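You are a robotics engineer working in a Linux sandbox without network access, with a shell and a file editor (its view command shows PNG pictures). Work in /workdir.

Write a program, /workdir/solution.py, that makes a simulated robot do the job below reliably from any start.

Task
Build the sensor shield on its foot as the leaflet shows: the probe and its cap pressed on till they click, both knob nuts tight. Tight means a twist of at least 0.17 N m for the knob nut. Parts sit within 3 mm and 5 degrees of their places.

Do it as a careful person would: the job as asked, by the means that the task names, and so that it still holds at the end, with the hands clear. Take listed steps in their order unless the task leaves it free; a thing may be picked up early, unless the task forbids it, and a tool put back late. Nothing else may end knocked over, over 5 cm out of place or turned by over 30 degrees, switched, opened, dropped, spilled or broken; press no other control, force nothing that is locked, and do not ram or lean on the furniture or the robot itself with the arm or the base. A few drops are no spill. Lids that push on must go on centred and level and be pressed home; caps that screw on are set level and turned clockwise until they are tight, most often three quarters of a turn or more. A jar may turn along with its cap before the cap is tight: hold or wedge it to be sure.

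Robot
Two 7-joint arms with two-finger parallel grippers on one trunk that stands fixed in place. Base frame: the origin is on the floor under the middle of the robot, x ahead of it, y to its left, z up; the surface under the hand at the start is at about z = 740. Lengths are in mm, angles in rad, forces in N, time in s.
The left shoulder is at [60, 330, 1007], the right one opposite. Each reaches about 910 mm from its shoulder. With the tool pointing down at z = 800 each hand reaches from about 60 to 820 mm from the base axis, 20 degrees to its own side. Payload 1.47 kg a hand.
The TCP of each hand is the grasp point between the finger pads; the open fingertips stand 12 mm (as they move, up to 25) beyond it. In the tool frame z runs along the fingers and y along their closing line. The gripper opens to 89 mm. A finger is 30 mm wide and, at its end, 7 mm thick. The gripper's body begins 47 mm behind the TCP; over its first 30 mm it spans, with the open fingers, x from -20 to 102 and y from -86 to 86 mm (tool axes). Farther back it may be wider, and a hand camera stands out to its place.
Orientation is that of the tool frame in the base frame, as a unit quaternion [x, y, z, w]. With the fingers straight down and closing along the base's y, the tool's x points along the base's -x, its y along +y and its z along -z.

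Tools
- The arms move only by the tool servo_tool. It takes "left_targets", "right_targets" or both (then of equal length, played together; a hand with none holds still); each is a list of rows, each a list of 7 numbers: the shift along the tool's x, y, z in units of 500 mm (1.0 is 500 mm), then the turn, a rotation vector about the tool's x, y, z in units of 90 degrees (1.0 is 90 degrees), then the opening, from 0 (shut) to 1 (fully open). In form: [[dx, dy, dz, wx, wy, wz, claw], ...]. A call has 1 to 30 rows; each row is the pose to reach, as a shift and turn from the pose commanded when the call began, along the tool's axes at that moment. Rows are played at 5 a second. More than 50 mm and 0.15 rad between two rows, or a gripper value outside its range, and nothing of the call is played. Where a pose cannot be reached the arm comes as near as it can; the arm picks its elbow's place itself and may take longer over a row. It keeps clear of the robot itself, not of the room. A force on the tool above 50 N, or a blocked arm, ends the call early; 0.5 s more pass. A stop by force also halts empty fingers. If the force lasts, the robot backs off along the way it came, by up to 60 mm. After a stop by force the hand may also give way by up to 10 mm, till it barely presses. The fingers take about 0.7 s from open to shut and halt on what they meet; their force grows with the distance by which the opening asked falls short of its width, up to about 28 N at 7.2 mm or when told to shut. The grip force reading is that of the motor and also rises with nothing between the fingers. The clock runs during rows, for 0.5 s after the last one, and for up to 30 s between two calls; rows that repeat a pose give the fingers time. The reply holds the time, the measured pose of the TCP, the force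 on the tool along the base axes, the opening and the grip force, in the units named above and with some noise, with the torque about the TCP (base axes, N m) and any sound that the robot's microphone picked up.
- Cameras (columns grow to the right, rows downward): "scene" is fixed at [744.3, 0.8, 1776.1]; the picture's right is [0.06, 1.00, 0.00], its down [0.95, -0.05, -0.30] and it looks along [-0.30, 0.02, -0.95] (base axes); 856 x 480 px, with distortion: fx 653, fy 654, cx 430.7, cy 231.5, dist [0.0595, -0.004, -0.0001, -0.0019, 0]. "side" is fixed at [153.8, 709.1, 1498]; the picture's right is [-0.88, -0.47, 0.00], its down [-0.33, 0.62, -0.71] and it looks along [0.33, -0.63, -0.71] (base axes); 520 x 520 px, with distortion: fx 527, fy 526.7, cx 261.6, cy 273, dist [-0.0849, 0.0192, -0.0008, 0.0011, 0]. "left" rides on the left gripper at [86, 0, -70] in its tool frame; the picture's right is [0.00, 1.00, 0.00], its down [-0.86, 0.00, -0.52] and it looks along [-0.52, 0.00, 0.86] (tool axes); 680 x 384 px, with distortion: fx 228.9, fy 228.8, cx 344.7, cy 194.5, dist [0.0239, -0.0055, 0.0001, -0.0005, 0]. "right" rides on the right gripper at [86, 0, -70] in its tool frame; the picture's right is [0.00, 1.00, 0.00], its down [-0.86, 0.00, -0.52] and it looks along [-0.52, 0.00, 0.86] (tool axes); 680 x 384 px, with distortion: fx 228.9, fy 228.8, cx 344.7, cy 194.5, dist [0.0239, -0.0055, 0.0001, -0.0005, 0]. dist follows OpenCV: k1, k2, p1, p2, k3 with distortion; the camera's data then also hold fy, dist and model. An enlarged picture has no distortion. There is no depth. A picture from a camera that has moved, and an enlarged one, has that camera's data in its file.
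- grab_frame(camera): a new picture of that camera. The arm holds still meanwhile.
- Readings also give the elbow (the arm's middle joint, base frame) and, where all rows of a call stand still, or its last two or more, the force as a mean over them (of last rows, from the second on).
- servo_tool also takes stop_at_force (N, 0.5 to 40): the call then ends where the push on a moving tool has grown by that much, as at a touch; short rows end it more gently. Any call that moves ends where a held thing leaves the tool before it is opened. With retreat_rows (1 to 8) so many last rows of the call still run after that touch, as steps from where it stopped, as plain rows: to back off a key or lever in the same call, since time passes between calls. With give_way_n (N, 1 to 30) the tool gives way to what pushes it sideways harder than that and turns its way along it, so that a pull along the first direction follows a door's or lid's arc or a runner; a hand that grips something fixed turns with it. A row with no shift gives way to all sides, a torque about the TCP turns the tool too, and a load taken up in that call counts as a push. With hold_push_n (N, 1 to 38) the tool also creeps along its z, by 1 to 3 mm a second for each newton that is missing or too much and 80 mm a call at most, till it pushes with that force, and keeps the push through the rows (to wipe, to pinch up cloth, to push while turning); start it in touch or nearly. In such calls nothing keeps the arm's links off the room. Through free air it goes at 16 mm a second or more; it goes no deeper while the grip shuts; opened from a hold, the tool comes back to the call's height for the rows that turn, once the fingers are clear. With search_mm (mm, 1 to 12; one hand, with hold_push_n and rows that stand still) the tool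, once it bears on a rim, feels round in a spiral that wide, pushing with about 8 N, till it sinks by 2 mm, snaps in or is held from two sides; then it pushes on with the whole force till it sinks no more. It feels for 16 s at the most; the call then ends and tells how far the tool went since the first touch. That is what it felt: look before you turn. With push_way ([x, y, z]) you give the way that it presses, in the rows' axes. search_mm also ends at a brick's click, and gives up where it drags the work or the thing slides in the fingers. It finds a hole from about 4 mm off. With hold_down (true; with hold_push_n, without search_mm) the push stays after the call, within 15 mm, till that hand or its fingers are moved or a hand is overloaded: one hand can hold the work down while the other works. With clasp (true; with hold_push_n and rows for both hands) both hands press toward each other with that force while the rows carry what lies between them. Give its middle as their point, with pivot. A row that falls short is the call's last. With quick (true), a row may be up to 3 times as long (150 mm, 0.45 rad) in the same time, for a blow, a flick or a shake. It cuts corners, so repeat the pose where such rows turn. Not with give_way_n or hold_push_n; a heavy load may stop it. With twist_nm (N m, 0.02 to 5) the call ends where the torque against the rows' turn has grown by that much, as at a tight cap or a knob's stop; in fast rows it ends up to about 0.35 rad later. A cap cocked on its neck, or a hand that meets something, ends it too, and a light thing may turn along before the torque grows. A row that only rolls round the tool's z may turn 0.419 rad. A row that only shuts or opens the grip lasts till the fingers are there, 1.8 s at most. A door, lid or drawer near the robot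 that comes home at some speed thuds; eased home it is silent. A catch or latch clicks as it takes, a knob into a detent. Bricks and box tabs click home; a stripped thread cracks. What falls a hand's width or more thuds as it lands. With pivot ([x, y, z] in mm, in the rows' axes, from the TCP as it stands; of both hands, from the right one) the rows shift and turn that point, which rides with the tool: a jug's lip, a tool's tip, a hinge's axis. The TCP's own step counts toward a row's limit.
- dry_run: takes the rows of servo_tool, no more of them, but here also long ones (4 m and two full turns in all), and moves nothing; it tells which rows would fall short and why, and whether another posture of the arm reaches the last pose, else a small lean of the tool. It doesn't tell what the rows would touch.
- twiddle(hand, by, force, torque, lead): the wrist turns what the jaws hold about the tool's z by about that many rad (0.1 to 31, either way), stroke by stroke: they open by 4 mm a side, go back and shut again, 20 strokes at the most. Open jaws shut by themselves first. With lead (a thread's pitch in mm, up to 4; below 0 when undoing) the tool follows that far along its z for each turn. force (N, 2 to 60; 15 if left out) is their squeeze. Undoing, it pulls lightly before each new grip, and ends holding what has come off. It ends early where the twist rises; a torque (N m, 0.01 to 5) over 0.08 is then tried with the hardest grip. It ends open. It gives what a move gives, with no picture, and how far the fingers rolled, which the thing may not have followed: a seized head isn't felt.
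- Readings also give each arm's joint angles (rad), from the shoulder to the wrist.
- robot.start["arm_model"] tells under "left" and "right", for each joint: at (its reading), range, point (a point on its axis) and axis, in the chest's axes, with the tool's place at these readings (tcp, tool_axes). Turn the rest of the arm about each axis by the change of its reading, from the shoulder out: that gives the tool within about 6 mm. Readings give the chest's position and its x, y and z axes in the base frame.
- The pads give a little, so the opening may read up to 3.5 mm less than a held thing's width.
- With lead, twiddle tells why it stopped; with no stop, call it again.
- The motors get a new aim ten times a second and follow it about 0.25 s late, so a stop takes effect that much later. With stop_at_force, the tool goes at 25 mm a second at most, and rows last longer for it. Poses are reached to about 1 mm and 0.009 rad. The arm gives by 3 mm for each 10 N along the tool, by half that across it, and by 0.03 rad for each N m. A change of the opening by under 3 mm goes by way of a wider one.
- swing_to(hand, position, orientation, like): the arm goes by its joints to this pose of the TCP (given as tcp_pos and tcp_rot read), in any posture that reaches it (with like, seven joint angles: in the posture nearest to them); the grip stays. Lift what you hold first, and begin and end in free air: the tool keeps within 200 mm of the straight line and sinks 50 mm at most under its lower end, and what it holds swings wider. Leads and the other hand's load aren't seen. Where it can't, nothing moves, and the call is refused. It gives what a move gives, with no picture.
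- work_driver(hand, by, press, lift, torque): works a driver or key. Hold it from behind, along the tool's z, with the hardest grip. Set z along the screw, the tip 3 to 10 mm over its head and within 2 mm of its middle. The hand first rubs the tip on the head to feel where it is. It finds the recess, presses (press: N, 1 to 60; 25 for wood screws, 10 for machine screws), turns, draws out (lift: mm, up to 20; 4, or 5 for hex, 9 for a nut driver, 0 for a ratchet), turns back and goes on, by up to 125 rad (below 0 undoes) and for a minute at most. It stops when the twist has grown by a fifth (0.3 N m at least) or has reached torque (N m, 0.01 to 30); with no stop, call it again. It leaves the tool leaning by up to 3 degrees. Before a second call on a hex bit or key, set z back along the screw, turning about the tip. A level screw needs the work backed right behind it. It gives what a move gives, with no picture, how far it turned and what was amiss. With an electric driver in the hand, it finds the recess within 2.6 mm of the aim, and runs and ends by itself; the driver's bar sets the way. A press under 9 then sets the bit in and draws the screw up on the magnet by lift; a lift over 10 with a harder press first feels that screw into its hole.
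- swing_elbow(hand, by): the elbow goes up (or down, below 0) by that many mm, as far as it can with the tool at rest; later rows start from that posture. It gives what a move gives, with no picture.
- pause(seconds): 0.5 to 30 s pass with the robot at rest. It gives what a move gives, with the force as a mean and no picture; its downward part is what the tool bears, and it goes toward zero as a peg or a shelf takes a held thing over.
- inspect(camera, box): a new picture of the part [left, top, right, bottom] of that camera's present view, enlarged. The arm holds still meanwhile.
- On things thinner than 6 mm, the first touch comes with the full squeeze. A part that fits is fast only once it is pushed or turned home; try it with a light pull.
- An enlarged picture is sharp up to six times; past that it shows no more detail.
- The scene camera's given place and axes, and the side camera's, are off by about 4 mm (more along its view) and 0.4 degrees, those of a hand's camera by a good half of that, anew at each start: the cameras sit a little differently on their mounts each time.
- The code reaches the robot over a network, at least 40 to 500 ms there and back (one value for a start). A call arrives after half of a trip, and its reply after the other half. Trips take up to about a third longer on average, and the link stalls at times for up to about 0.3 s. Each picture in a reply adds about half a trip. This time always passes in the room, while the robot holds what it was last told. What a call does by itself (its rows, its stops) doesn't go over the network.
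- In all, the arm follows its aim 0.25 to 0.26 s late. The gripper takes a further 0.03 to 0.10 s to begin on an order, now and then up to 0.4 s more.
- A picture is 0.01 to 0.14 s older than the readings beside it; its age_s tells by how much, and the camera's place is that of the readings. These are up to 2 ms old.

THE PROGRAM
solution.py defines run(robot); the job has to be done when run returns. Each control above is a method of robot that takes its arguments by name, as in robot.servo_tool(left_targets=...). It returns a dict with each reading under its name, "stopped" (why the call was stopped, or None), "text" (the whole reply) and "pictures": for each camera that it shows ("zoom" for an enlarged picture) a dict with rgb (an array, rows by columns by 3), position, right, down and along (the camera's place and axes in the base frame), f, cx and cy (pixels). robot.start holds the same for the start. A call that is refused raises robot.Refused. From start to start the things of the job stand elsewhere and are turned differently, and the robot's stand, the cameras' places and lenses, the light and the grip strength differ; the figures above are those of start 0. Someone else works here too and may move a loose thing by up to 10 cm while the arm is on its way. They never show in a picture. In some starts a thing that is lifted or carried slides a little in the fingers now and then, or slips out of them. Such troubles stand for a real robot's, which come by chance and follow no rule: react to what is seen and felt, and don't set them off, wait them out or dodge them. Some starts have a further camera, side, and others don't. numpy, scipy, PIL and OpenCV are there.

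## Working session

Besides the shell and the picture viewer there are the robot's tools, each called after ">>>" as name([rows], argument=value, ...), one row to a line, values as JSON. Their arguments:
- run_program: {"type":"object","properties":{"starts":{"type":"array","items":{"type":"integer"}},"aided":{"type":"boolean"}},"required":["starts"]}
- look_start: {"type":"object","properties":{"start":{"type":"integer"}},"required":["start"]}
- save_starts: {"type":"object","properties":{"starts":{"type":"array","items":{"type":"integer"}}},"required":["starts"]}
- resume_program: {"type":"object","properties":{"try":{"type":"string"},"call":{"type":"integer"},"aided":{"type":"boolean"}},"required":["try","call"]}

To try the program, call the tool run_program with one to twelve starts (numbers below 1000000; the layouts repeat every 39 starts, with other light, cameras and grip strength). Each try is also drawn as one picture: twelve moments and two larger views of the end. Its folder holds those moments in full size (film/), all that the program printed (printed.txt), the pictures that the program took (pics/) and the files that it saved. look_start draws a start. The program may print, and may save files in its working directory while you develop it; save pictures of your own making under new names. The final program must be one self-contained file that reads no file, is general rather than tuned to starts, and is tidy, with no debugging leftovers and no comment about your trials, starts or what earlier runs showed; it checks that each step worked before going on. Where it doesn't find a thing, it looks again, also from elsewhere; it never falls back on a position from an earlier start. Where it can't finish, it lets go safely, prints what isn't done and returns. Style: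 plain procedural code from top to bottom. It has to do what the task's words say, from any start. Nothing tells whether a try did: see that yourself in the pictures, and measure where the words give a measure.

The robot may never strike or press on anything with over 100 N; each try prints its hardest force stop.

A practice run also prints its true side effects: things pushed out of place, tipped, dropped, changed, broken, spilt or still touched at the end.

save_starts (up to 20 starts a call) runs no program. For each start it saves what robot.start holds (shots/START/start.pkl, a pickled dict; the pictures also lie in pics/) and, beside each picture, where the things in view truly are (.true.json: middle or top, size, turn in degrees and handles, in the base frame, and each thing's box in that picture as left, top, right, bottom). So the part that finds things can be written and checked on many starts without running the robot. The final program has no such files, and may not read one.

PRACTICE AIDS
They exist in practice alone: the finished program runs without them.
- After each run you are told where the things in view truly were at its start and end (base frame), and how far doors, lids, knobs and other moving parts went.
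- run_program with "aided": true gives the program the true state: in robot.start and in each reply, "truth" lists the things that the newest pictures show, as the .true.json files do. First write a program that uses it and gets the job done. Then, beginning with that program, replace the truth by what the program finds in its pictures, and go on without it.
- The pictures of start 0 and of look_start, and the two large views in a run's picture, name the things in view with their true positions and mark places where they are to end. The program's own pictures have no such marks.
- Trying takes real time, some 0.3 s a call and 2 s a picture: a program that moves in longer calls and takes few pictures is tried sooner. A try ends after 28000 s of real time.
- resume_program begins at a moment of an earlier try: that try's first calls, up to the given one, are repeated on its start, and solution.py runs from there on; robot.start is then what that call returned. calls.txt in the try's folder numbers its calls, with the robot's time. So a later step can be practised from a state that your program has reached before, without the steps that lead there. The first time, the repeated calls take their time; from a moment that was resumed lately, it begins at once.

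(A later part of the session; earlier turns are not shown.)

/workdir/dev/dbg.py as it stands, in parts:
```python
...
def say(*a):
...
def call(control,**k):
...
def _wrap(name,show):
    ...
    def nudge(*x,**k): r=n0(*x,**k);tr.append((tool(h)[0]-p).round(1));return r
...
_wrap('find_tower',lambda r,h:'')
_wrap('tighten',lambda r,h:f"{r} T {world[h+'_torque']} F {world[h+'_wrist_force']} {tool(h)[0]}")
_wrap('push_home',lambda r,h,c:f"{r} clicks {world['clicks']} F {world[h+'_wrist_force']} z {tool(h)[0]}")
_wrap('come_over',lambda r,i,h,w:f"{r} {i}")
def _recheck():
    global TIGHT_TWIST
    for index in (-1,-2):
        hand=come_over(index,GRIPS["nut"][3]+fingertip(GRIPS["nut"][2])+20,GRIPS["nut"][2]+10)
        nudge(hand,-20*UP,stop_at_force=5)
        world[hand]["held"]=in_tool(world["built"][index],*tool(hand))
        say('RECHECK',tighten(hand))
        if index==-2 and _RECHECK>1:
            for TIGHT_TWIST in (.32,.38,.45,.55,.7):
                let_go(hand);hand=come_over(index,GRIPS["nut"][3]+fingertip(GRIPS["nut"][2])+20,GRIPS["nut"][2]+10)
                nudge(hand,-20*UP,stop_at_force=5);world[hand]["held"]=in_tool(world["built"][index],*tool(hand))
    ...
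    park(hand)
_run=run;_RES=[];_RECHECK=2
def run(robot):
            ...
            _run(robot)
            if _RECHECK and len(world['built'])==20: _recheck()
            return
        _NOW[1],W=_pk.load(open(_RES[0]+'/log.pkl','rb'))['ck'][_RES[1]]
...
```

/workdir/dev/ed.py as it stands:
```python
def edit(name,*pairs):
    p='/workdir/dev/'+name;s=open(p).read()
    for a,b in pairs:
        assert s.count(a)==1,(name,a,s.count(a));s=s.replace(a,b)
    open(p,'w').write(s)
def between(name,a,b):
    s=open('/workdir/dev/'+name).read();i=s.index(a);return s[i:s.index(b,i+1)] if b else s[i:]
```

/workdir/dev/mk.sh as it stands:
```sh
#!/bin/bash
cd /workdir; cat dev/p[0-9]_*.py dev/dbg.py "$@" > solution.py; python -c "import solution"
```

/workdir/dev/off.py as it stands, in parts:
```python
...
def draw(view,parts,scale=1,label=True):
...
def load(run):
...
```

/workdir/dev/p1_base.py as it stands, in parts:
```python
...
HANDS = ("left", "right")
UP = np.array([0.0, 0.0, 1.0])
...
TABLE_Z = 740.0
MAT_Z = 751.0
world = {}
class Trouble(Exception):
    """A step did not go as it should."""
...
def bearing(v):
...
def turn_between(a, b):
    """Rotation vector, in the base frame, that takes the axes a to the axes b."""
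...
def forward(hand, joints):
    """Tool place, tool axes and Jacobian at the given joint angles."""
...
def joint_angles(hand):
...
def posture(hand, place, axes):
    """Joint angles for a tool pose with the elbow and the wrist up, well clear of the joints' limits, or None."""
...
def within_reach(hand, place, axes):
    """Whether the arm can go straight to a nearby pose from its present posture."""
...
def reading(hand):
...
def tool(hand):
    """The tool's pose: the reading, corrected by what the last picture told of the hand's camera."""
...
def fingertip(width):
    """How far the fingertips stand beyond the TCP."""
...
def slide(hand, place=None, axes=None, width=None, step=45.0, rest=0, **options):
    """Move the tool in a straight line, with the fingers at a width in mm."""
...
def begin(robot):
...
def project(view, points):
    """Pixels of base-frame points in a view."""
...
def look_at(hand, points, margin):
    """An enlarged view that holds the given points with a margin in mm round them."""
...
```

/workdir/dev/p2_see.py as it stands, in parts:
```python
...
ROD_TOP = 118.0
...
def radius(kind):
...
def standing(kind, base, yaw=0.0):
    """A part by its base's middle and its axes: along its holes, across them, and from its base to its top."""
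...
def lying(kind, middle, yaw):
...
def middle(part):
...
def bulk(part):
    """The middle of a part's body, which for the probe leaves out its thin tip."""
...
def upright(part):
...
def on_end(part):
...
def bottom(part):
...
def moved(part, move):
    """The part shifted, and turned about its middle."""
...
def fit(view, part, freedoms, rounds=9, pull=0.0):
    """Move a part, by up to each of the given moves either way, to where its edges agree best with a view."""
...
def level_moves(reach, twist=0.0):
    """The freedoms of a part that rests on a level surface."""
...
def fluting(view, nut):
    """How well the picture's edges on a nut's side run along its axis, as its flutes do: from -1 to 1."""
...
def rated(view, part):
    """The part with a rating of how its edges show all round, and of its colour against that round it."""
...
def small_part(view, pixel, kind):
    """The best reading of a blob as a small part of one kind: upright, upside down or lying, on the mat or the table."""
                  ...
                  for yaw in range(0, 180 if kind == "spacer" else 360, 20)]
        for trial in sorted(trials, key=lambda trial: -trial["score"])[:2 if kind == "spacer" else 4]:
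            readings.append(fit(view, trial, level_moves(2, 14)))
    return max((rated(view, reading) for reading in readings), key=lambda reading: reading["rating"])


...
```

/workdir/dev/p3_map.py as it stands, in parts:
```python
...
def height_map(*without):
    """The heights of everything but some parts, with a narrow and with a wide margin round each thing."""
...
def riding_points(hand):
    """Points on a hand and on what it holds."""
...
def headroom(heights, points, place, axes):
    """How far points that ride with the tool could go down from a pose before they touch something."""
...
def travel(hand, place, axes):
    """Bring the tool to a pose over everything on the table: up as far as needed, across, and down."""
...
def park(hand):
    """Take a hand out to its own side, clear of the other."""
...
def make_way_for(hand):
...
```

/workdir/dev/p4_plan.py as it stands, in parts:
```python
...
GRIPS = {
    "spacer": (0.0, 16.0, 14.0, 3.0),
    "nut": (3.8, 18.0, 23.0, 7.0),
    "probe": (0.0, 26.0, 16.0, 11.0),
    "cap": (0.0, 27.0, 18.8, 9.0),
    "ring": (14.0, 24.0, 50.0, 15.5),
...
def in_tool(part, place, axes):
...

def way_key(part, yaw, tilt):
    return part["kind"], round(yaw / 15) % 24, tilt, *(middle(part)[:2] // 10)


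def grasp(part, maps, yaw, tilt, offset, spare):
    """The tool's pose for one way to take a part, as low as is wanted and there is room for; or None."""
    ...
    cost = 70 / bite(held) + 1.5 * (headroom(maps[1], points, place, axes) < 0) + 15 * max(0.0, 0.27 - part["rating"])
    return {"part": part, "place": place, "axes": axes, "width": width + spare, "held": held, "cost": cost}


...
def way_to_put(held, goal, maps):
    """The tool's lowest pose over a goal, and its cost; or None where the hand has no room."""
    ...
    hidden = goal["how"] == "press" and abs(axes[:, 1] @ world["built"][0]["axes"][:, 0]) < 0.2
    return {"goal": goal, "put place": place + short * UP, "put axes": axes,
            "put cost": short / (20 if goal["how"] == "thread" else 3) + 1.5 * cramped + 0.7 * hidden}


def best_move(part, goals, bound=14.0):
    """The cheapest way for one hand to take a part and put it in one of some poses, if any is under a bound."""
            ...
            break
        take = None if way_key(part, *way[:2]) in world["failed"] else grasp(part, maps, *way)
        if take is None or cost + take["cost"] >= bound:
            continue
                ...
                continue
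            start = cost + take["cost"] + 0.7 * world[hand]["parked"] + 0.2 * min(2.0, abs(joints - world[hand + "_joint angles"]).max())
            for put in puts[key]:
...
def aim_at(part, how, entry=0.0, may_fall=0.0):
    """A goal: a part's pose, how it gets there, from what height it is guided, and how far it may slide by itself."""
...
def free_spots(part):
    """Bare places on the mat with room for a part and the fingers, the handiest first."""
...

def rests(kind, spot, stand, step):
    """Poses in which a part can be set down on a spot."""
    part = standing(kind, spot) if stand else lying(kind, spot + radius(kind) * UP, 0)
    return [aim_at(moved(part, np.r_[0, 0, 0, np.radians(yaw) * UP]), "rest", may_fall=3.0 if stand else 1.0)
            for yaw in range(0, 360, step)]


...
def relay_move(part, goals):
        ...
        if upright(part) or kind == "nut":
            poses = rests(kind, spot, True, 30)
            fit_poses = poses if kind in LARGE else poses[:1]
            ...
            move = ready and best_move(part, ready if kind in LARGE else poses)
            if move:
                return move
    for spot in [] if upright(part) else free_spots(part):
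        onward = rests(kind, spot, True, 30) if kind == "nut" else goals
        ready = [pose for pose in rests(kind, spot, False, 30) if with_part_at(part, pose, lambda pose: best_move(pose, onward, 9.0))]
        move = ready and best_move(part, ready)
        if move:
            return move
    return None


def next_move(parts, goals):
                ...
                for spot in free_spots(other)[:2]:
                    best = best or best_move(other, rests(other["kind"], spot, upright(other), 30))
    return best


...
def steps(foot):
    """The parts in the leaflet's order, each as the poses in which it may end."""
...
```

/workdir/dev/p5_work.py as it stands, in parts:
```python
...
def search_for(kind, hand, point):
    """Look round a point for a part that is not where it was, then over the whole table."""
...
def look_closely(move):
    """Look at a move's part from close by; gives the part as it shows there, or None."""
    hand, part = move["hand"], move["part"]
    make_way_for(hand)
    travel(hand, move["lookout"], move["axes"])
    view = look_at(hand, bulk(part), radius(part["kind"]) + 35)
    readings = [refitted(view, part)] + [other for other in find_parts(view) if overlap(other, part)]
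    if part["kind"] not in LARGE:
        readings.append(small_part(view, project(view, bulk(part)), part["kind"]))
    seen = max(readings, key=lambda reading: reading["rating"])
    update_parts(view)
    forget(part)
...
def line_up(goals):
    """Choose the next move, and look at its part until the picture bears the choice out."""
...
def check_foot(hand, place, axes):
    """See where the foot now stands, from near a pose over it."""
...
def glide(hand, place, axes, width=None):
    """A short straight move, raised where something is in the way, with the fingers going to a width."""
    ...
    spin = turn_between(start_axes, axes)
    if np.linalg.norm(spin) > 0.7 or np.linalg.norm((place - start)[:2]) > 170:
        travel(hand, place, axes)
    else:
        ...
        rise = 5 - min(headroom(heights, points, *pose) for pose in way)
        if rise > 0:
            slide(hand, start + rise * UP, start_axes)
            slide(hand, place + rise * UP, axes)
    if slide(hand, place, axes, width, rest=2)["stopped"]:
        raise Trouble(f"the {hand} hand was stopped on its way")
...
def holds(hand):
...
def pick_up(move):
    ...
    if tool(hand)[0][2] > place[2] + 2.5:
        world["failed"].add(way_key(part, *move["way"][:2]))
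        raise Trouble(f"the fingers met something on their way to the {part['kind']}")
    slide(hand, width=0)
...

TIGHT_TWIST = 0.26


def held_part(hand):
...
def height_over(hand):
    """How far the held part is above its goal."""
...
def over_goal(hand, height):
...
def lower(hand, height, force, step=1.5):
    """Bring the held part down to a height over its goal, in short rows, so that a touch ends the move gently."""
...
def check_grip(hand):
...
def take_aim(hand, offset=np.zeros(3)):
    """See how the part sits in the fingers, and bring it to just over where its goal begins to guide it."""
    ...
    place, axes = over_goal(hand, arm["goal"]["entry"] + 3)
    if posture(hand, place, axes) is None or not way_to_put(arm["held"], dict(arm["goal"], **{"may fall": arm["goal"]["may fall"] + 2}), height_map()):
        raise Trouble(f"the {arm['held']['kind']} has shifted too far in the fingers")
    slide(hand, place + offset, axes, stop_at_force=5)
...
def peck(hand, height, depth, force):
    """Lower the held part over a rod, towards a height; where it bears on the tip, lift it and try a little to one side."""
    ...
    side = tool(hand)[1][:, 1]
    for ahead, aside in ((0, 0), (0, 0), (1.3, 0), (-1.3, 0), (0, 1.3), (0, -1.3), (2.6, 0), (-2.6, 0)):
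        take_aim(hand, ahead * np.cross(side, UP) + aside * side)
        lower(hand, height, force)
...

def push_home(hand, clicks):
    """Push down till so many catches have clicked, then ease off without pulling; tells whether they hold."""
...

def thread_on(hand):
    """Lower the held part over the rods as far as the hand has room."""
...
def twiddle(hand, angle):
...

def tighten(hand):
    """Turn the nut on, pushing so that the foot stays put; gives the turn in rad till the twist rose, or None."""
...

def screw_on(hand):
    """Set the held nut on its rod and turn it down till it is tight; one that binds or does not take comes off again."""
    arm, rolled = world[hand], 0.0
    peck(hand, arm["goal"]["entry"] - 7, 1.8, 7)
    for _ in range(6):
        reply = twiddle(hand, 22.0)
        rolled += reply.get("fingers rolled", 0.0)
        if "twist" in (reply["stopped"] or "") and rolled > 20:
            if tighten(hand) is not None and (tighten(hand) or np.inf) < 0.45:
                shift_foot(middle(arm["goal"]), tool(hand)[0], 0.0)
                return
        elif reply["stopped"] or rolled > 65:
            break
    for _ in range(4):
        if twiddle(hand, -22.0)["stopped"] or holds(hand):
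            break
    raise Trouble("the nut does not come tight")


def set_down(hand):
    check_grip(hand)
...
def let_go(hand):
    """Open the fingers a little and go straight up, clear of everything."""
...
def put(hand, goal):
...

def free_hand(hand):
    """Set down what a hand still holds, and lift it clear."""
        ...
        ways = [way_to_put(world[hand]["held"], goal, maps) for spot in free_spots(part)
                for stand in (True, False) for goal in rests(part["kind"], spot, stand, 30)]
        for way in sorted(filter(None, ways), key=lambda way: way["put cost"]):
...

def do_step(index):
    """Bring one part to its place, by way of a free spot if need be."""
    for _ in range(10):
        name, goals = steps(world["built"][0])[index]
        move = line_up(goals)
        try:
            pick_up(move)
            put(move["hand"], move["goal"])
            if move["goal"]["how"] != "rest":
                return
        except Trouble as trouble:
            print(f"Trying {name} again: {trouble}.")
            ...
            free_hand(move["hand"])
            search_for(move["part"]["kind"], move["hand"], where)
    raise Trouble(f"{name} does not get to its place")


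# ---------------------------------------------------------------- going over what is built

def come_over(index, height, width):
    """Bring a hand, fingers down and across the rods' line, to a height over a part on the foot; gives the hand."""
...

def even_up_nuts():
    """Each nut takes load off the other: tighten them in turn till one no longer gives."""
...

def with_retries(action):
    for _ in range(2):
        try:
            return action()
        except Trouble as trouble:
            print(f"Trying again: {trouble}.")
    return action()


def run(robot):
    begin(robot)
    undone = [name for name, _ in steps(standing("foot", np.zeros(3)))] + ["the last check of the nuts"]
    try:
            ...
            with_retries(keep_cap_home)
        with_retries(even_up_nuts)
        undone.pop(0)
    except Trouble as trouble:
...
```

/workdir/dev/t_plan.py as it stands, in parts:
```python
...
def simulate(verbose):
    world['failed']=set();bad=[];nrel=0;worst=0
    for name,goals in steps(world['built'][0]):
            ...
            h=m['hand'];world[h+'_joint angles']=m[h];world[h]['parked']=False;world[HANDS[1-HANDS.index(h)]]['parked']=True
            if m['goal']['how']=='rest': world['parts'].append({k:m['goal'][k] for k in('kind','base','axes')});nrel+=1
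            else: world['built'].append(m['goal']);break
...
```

```bash
cd /workdir; python - <<'E'
exec(open('/workdir/dev/ed.py').read())
edit('p2_see.py',('''        for trial in sorted(trials, key=lambda trial: -trial["score"])[:2 if kind == "spacer" else 4]:
''','''        trials.sort(key=lambda trial: -trial["score"] - (fluting(view, trial) if kind == "nut" else 0))
        for trial in trials[:2 if kind == "spacer" else 4]:
'''))
E
cat > dev/t12.py <<'E'
exec(open('/workdir/dev/off.py').read())
V=load('runs/018_start17');ims=[]
for i in (156,160,163,166,170,174,179,182,183,187,191,195,198,200,202):
    v=V[i];k=[p for p in v['known'] if p['kind']=='nut'][0];p=small_part(v,project(v,bulk(k)),'nut')
    q=rated(v,fit(v,moved(p,np.r_[0,0,0,0,0,np.pi]),level_moves(4,5)))
    print(i,middle(p),round(bearing(p['axes'][:,2])),round(p['rating'],2),round(fluting(v,p),2),'flip',round(q['rating'],2))
    c=project(v,middle(p)).astype(int)
    for x in (p,q): ims.append(cv2.resize(np.clip(draw(v,[x],2,False)[max(0,2*c[1]-150):2*c[1]+150,max(0,2*c[0]-150):2*c[0]+150]*1.8,0,255).astype(np.uint8),(210,210),interpolation=cv2.INTER_AREA))
cv2.imwrite('m.png',np.vstack([np.hstack(ims[i:i+6]) for i in range(0,24,6)]))
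E
python dev/t12.py
```

```text
156 [ 511.82 -309.42  751.35] 79 0.27 0.32 flip 0.27
160 [ 513.49 -306.7   751.35] -100 0.27 0.32 flip 0.2
163 [ 511.57 -309.36  751.35] 80 0.28 0.31 flip 0.27
166 [ 512.07 -309.7   751.35] 79 0.26 0.32 flip 0.26
170 [ 510.57 -311.49  751.35] 76 0.29 0.31 flip 0.26
174 [ 511.33 -310.96  751.35] -104 0.25 0.27 flip 0.19
179 [ 509.85 -313.36  751.35] -108 0.27 0.25 flip 0.18
182 [ 509.57 -312.96  751.35] -109 0.29 0.36 flip 0.11
183 [ 509.96 -313.38  751.35] -109 0.29 0.29 flip 0.24
187 [ 508.39 -314.92  751.35] -111 0.27 0.27 flip 0.24
191 [ 506.98 -316.37  751.35] -114 0.25 0.27 flip 0.21
195 [ 501.27 -314.83  751.35] -119 0.21 0.37 flip 0.23
198 [ 506.18 -317.44  751.35] -117 0.27 0.29 flip 0.18
200 [ 449.66 -176.    762.35] -120 0.37 0.34 flip 0.22
202 [ 449.7  -174.08  760.  ] 0 0.51 0.12 flip 0.52
```

View /workdir/m.png

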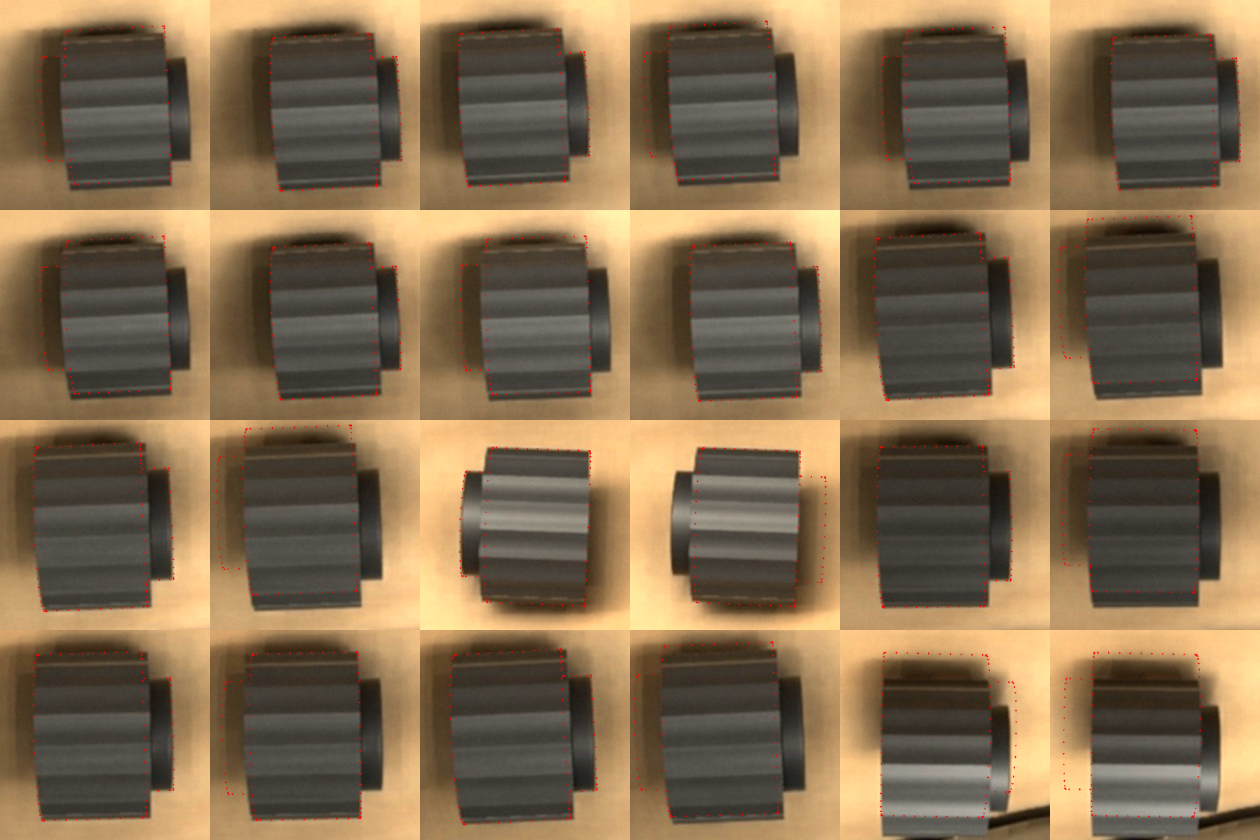

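```bash
cd /workdir; python - <<'E'
exec(open('/workdir/dev/ed.py').read())
edit('p4_plan.py',(between('p4_plan.py','def way_key(','def grasp('),'''def misgivings(take):
    """A cost for each earlier failure of much the same grasp."""
    return sum(2.5 for place, axes in world["failed"]
               if np.linalg.norm(place - take["place"]) < 20 and np.linalg.norm(turn_between(axes, take["axes"])) < 0.3)


'''),
('''    return {"part": part, "place": place, "axes": axes, "width": width + spare, "held": held, "cost": cost}
''','''    take = {"part": part, "place": place, "axes": axes, "width": width + spare, "held": held}
    return dict(take, cost=cost + misgivings(take))
'''),
('''        take = None if way_key(part, *way[:2]) in world["failed"] else grasp(part, maps, *way)
''','''        take = grasp(part, maps, *way)
'''),
('''abs(joints - world[hand + "_joint angles"]).max()''','''abs(joints - joint_angles(hand)).max()'''),
('''    return {"goal": goal, "put place": place + short * UP, "put axes": axes,
            "put cost": short / (20 if goal["how"] == "thread" else 3) + 1.5 * cramped + 0.7 * hidden}
''','''    level = max(0.0, 0.4 + axes[2, 2])
    return {"goal": goal, "put place": place + short * UP, "put axes": axes,
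            "put cost": short / (20 if goal["how"] == "thread" else 3) + 1.5 * cramped + 0.7 * hidden + 2.5 * level}
'''))
edit('p5_work.py',
('''    if np.linalg.norm(spin) > 0.7 or np.linalg.norm((place - start)[:2]) > 170:
''','''    if np.linalg.norm(spin) > 0.7 or np.linalg.norm((place - start)[:2]) > 170 or not within_reach(hand, place, axes):
'''),
('''        if rise > 0:
            slide(hand, start + rise * UP, start_axes)
            slide(hand, place + rise * UP, axes)
''','''        if rise > 0:
            travel(hand, place, axes)
'''),
('''        world["failed"].add(way_key(part, *move["way"][:2]))
''',''),
('''    if posture(hand, place, axes) is None or not way_to_put(arm["held"], dict(arm["goal"], **{"may fall": arm["goal"]["may fall"] + 2}), height_map()):
''','''    lenient = dict(arm["goal"], **{"may fall": arm["goal"]["may fall"] + 2})
    if not within_reach(hand, place, axes) or not way_to_put(arm["held"], lenient, height_map()):
'''),
(between('p5_work.py','def push_home(','def thread_on('),'''def yielding(hand, rise):
    """Move the tool up or down a little, giving way to what pushes it sideways; gives the upward force on it."""
    force = np.array(world[hand + "_wrist_force"]) * [1, 1, 0]
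    nudge(hand, 0.3 * (force - np.clip(force, -0.4, 0.4)) + rise * UP, rest=2)
    return world[hand + "_wrist_force"][2]


def push_home(hand, clicks):
    """Push straight down till so many catches have clicked, then ease off without pulling; tells whether they hold."""
    for _ in range(24):
        force = yielding(hand, -1.2)
        if force > (9 if world["clicks"] >= clicks else 22):
            break
    for _ in range(10):
        if force > 5:
            force = yielding(hand, min(2.5, force / 3))
    return world["clicks"] >= clicks


def feel_down(hand):
    """Let the held part find its way down to its seat under a light push; tells whether it got near."""
    for _ in range(3):
        if height_over(hand) > 3.5:
            lower(hand, 2, 4, 1.0)
    if height_over(hand) > 3.5 and world["clicks"] < 1:
        slide(hand, rest=4, hold_push_n=12, search_mm=3, push_way=(-tool(hand)[1][2]).tolist())
    for _ in range(8):
        if height_over(hand) > 3.5 and yielding(hand, -1.2) > 7:
            break
    check_grip(hand)
    return height_over(hand) < 5


def press_on(hand):
    """Press the held part on till it clicks."""
    arm, clicks = world[hand], len(world["built"])
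    side = tool(hand)[1][:, 1]
    for ahead, aside in TRIES[:6]:
        take_aim(hand, ahead * np.cross(side, UP) + aside * side)
        if feel_down(hand) and (push_home(hand, clicks) or push_home(hand, clicks)):
            return
        lower(hand, ROD_TOP + MAT_Z + 20 - arm["goal"]["base"][2], 25)
        check_foot(hand, *tool(hand))
        glide(hand, *over_goal(hand, arm["goal"]["entry"] + 12))
    raise Trouble(f"the {arm['held']['kind']} does not click home")


'''),
('''    for ahead, aside in ((0, 0), (0, 0), (1.3, 0), (-1.3, 0), (0, 1.3), (0, -1.3), (2.6, 0), (-2.6, 0)):
''','''    for ahead, aside in TRIES:
'''),
('''TIGHT_TWIST = 0.26
''','''# Where to aim in turn, in mm along and across the pads, when a part does not go on.
TRIES = ((0, 0), (0, 0), (1.3, 0), (-1.3, 0), (0, 1.3), (0, -1.3), (2.6, 0), (-2.6, 0))
'''),
(between('p5_work.py','def tighten(','def set_down('),'''def screw_on(hand):
    """Set the held nut on its rod and run it down to the roof; one that binds or does not take comes off again."""
    arm, rolled = world[hand], 0.0
    peck(hand, arm["goal"]["entry"] - 7, 1.8, 7)
    for _ in range(6):
        reply = twiddle(hand, 22.0)
        rolled += reply.get("fingers rolled", 0.0)
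        if "twist" in (reply["stopped"] or "") and rolled > 20:
            return
        if reply["stopped"] or rolled > 65:
            break
    for _ in range(4):
        if twiddle(hand, -22.0)["stopped"] or holds(hand):
            break
    raise Trouble("the nut does not run down")


'''),
(between('p5_work.py','def free_hand(','# ---------------------------------------------------------------- going over'),'''def rest_for(hand):
    """Poses on free spots in which the hand can set down what it holds, the best first."""
    part, maps = held_part(hand), height_map()
    ways = [way_to_put(world[hand]["held"], goal, maps) for spot in free_spots(part)
            for stand in (True, False) for goal in rests(part["kind"], spot, stand, 30)]
    ways = sorted(filter(None, ways), key=lambda way: way["put cost"])
    return (way["goal"] for way in ways if posture(hand, way["put place"], way["put axes"]) is not None)


def free_hand(hand):
    """Set down what a hand still holds, on a free spot or else where it is, and lift the hand clear."""
    if holds(hand):
        nudge(hand, UP * max(0.0, MAT_Z + ROD_TOP + 15 - bottom(held_part(hand))), step=20)
        for goal in itertools.islice(rest_for(hand), 0, 9, 3):
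            try:
                return put(hand, goal)
            except Trouble as trouble:
                print(f"Setting the {goal['kind']} down another way: {trouble}.")
            if not holds(hand):
                break
    if holds(hand):
        nudge(hand, UP * (TABLE_Z - bottom(held_part(hand))), stop_at_force=4, step=15)
    if not world[hand]["parked"]:
        let_go(hand)


def do_step(index):
    """Bring one part to its place, by way of a free spot if need be."""
    for _ in range(12):
        name, goals = steps(world["built"][0])[index]
        move = line_up(goals)
        try:
            pick_up(move)
            put(move["hand"], move["goal"])
            if move["goal"]["how"] != "rest":
                return
        except Trouble as trouble:
            print(f"Trying {name} again: {trouble}.")
            world["failed"].append((move["place"], move["axes"]))
            where = tool(move["hand"])[0]
            free_hand(move["hand"])
            if len(world["built"]) > index + 1:
                return
            search_for(move["part"]["kind"], move["hand"], where)
    raise Trouble(f"{name} does not get to its place")


'''),
('''    hand, part = move["hand"], move["part"]
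    make_way_for(hand)
    travel(hand, move["lookout"], move["axes"])
''','''    hand, part = move["hand"], move["part"]
    make_way_for(hand)
    try:
        travel(hand, move["lookout"], move["axes"])
    except Trouble as trouble:
        print(f"Choosing another way to the {part['kind']}: {trouble}.")
        world["failed"].append((move["place"], move["axes"]))
        return None
'''),
(between('p5_work.py','def even_up_nuts(','def with_retries('),'''def turn_nut(hand, angle, **options):
    """Turn the held nut clockwise, pushing down so that the foot stays put; gives the reply."""
    rows = [[0, 0, 0, 0, 0, row * 0.04, 0] for row in [0] * 7 + list(range(1, int(angle / (0.04 * np.pi / 2)) + 1))]
    reply = call("servo_tool", **{hand + "_targets": rows}, hold_push_n=12, **options)
    world[hand]["aim"] = reading(hand)
    return reply


def tighten(index):
    """Turn a nut that is run down till the wrist feels more than the twist asked for, and then a little more."""
    for twist in (0.26, 0.26, 0.24, 0.22, 0.21, 0.2):
        hand = come_over(index, GRIPS["nut"][3] + fingertip(GRIPS["nut"][2]) + 20, GRIPS["nut"][2] + 10)
        nudge(hand, -20 * UP, stop_at_force=5)
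        world[hand]["held"] = in_tool(world["built"][index], *tool(hand))
        try:
            slide(hand, width=0)
            check_grip(hand)
            tight = "torque" in (turn_nut(hand, 1.15, twist_nm=twist)["stopped"] or "")
            if tight:
                turn_nut(hand, 0.2)
                return
        finally:
            let_go(hand)
    raise Trouble("a nut does not come tight")


'''),
('''def with_retries(action):
    for _ in range(2):
        try:
            return action()
        except Trouble as trouble:
            print(f"Trying again: {trouble}.")
    return action()
''','''def with_retries(action, *arguments):
    for _ in range(2):
        try:
            return action(*arguments)
        except Trouble as trouble:
            print(f"Trying again: {trouble}.")
    return action(*arguments)
'''),
('''["the last check of the nuts"]''','''["the tightening of the nuts"]'''),
('''            do_step(index)
''','''            with_retries(do_step, index)
'''),
('''        with_retries(even_up_nuts)
''','''        for index in (-1, -2, -1, -2):
            with_retries(tighten, index)
'''),
('''    """Bring one part to its place, by way of a free spot if need be."""
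    for _ in range(12):
''','''    """Bring one part to its place, by way of a free spot if need be."""
    for _ in range(8):
        if len(world["built"]) > index + 1:
            return
'''),
('''            if move["goal"]["how"] != "rest":
                return
        except''','''        except'''),
('''            if len(world["built"]) > index + 1:
                return
            search_for(move["part"]["kind"], move["hand"], where)
    raise Trouble(f"{name} does not get to its place")
''','''            search_for(move["part"]["kind"], move["hand"], where)
    if len(world["built"]) <= index + 1:
        raise Trouble(f"{name} does not get to its place")
'''))
# inverted nut that cannot be turned where it is: move it as it stands
edit('p4_plan.py',('''def rests(kind, spot, stand, step):
    """Poses in which a part can be set down on a spot."""
    part = standing(kind, spot) if stand else lying(kind, spot + radius(kind) * UP, 0)
    return [aim_at(moved(part, np.r_[0, 0, 0, np.radians(yaw) * UP]), "rest", may_fall=3.0 if stand else 1.0)
            for yaw in range(0, 360, step)]
''','''def stance(part):
    """1 for a part that stands upright, 0 for one that lies, -1 for one that stands on its head."""
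    return int(np.sign(part["axes"][2, 2])) * on_end(part)


def rests(kind, spot, stand):
    """Poses in which a part can be set down on a spot, in a given stance."""
    part = moved(standing(kind, spot), np.r_[0, 0, 0, np.pi * (stand < 0), 0, 0]) if stand else lying(kind, spot + radius(kind) * UP, 0)
    return [aim_at(moved(part, np.r_[0, 0, 0, np.radians(yaw) * UP]), "rest", may_fall=3.0 if stand else 1.0)
            for yaw in range(0, 360, 30)]
'''),
('poses = rests(kind, spot, True, 30)','poses = rests(kind, spot, 1)'),
('onward = rests(kind, spot, True, 30)','onward = rests(kind, spot, 1)'),
('rests(kind, spot, False, 30)','rests(kind, spot, 0)'),
('''        if move:
            return move
    return None
''','''        if move:
            return move
    for spot in free_spots(part)[:2] if stance(part) < 0 else []:
        move = best_move(part, rests(kind, spot, -1))
        if move:
            return move
    return None
'''),
('rests(other["kind"], spot, upright(other), 30)','rests(other["kind"], spot, stance(other))'))
edit('p5_work.py',('''for stand in (True, False) for goal in rests(part["kind"], spot, stand, 30)]''','''for stand in (1, 0, -1) for goal in rests(part["kind"], spot, stand)]'''))
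s=open('/workdir/dev/dbg.py').read()
a=s.index("def _recheck():");b=s.index("_run=run")
s=s[:a]+s[b:]
s=s.replace("_RES=[];_RECHECK=2","_RES=[]").replace("            if _RECHECK and len(world['built'])==20: _recheck()\n","")
s=s.replace("""_wrap('tighten',lambda r,h:f"{r} T {world[h+'_torque']} F {world[h+'_wrist_force']} {tool(h)[0]}")""","""_wrap('tighten',lambda r,i:f"{i}")
_wrap('feel_down',lambda r,h:f"{r} h {height_over(h):.1f} F {world[h+'_wrist_force']}")
_wrap('yielding',lambda r,h,x:f"{x:.1f} F {world[h+'_wrist_force']} T {world[h+'_torque']} {tool(h)[0].round(1)}")
def _room(h,way):
    H=height_map()[1];P=riding_points(h);return min(headroom(H,P,*forward(h,j)[:2]) for j in way[1:])
def _odd(r,h,g,m):
    room=_room(h,r[1]);arch=abs(r[1][12]-(r[1][0]+r[1][24])/2).max()
    if room<15 or arch>.1 or not m: return f"{h} rise {r[0]} fall {r[2]} room {room:.0f} arch {arch:.2f} may {m} from {joint_angles(h)} to {g}"
_wrap('route',_odd)
_swing=swing
def swing(h,p,a,j):
    j0=joint_angles(h);r=_swing(h,p,a,j)
    if not r or abs(joint_angles(h)-j).max()>.45: say('   swing',r,'from',j0,'like',j,'got',joint_angles(h))
    return r""")
open('/workdir/dev/dbg.py','w').write(s)
E
dev/mk.sh; grep -n "way_key\|\"way\"\|'way'" dev/p*.py; sed -i "s/world\['failed'\]=set()/world['failed']=[]/; s/world\['parts'\].append({k:m\['goal'\]\[k\] for k in('kind','base','axes')})/world['parts'].append({k:m['goal'][k] for k in('kind','base','axes','rating')})/" dev/t_plan.py; (python dev/t_plan.py 0 runs/018_start37 runs/018_start1 runs/018_start17 runs/018_start2 > /tmp/a.txt 2>&1 &  python dev/t_plan.py 0 runs/018_start5 runs/018_start7 runs/018_start11 runs/018_start18 > /tmp/b.txt 2>&1; wait; cat /tmp/a.txt /tmp/b.txt | cut -c1-220)
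```

```text
dev/p4_plan.py:152:                    best, bound = {**take, **put, "hand": hand, "total": total, "way": way, "goals": goals}, total - 0.05
runs/018_start37 18
  a spacer of level 5: spacer [ 725. -217.] left way [105  60   0  10] bite 27 -> thread spacer [631. 208.] yaw 75 tilt 60 short 0 cost 6.0 2.0s
([('a spacer of level 5', ['spacer [ 589. -238.]']), ('a knob nut', [])], 0) 38s
runs/018_start1 19
  a spacer of level 5: spacerL-4 [390. 294.] left way [176. -10.   8.  10.] bite 35 -> rest spacerL-60 [450.  50.] yaw 120 tilt -10 short 0 cost 4.1 9.9s
([], 1) 45s
runs/018_start17 20
  a spacer of level 5: spacer [347. 153.] left way [225   0   0  10] bite 12 -> thread spacer [488. 146.] yaw -150 tilt 0 short 0 cost 7.1 2.8s
  a spacer of level 5: spacerL-4 [290.  40.] left way [176.   0.  12.  10.] bite 42 -> rest spacerL-30 [350.  50.] yaw 150 tilt 0 short 0 cost 3.4 9.3s
  a knob nut: nutL82 [ 514. -307.] right way [ -8. -10.  -2.  10.] bite 42 -> rest nutL90 [ 450. -175.] yaw -0 tilt -10 short 0 cost 6.4 23.1s
  a knob nut: nutL90 [ 450. -175.] right way [270. -30. -12.  10.] bite 24 -> rest nut [ 450. -175.] yaw -90 tilt 60 short 1 cost 7.2 2.6s
([], 3) 85s
runs/018_start2 20
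  a spacer of level 5: spacer [ 735. -287.] right way [180  10   0   5] bite 33 -> thread spacer [591.  39.] yaw 180 tilt 10 short 5 cost 6.6 3.2s
  a knob nut: nutL140 [ 532. -431.] right way [140.  45.   6.  10.] bite 27 -> rest nut [455. -50.] yaw -0 tilt -45 short 3 cost 7.8 2.9s
([], 1) 42s
runs/018_start5 19
([], 0) 35s
runs/018_start7 19
  a knob nut: nutL165 [695. -89.] left way [165.  60.   2.  10.] bite 25 -> rest nut [595. -20.] yaw -120 tilt -30 short 1 cost 9.1 11.1s
([('a spacer of level 5', ['spacer [670. 125.]']), ('a knob nut', ['nut [ 517. -247.]'])], 1) 74s
runs/018_start11 19
  a spacer of level 4: spacerL-1 [ 443. -329.] right way [179. -10.   8.  10.] bite 35 -> thread spacer [631. -65.] yaw -75 tilt 80 short 21 cost 6.1 2.2s
  a spacer of level 5: nut [ 807. -289.] right way [225  10   0  10] bite 33 -> rest nut [505. -95.] yaw -45 tilt 10 short 0 cost 3.9 48.5s
  a spacer of level 5: spacerL-1 [ 779. -310.] right way [179.  10.  -8.  10.] bite 35 -> rest spacerL0 [515.  70.] yaw -180 tilt 10 short 0 cost 4.1 19.1s
([('a spacer of level 5', ['spacer [ 478. -440.]'])], 2) 116s
runs/018_start18 20
  the probe: probeL-178 [ 427. -134.] left way [  2. -10. -16.  10.] bite 53 -> press probe [562.   0.] yaw 180 tilt 80 short 0 cost 8.4 0.7s
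  a spacer of level 5: spacer [498.  54.] left way [345   0  -8  10] bite 12 -> thread spacer [544. -32.] yaw -15 tilt 0 short 0 cost 8.1 1.7s
  a knob nut: nutL175 [ 791. -236.] right way [175.  60.   2.  10.] bite 25 -> rest nut [505. 140.] yaw -60 tilt -30 short 1 cost 9.3 2.0s
([], 1) 57s
```

```bash
cd /workdir; cat > dev/x5.py <<'E'

_press_on=press_on
_POP=True
def press_on(hand):
    _press_on(hand)
    if world[hand]['held']['kind']!='cap' or not _POP or int(world['robot'].start['right_tcp_pos'][0]*10)%2: return
    say('POP EXPERIMENT',tool(hand)[0]);p0=world[hand]['aim'][0].copy()
    for _ in range(12):
        if yielding(hand,-1.5)>14: break
    side=tool(hand)[1][:,1];n=0
    while world['clicks']>=2 and n<14:
        nudge(hand,side*0.7,rest=2);n+=1;say('  side',n,world[hand+'_wrist_force'],world[hand+'_torque'],tool(hand)[0].round(1))
    nudge(hand,-side*0.7*n,rest=2)
    say('POPPED',world['clicks'],'h',height_over(hand))
    if world['clicks']>=2: return
    if push_home(hand,2): say('RESNAP A');return
    for name,up in (('B',8),('C',14),('D',30)):
        nudge(hand,(up-height_over(hand))*UP+UP*3,step=3);say('lifted',height_over(hand),world['clicks'],world[hand+'_wrist_force'])
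        look_at(hand,world['built'][0]['base']+30*UP,30)
        if feel_down(hand) and push_home(hand,2): say('RESNAP',name);return
    say('NO RESNAP')
def _run(robot):
    begin(robot)
    try:
        with_retries(get_bearings)
        do_step(0);do_step(1)
        with_retries(keep_cap_home)
    except Trouble as t: print('Stopped',t)
    for h in HANDS: free_hand(h);park(h)
    print('clicks',world['clicks'])
E
dev/mk.sh dev/x5.py
```

```text
(no output)
```

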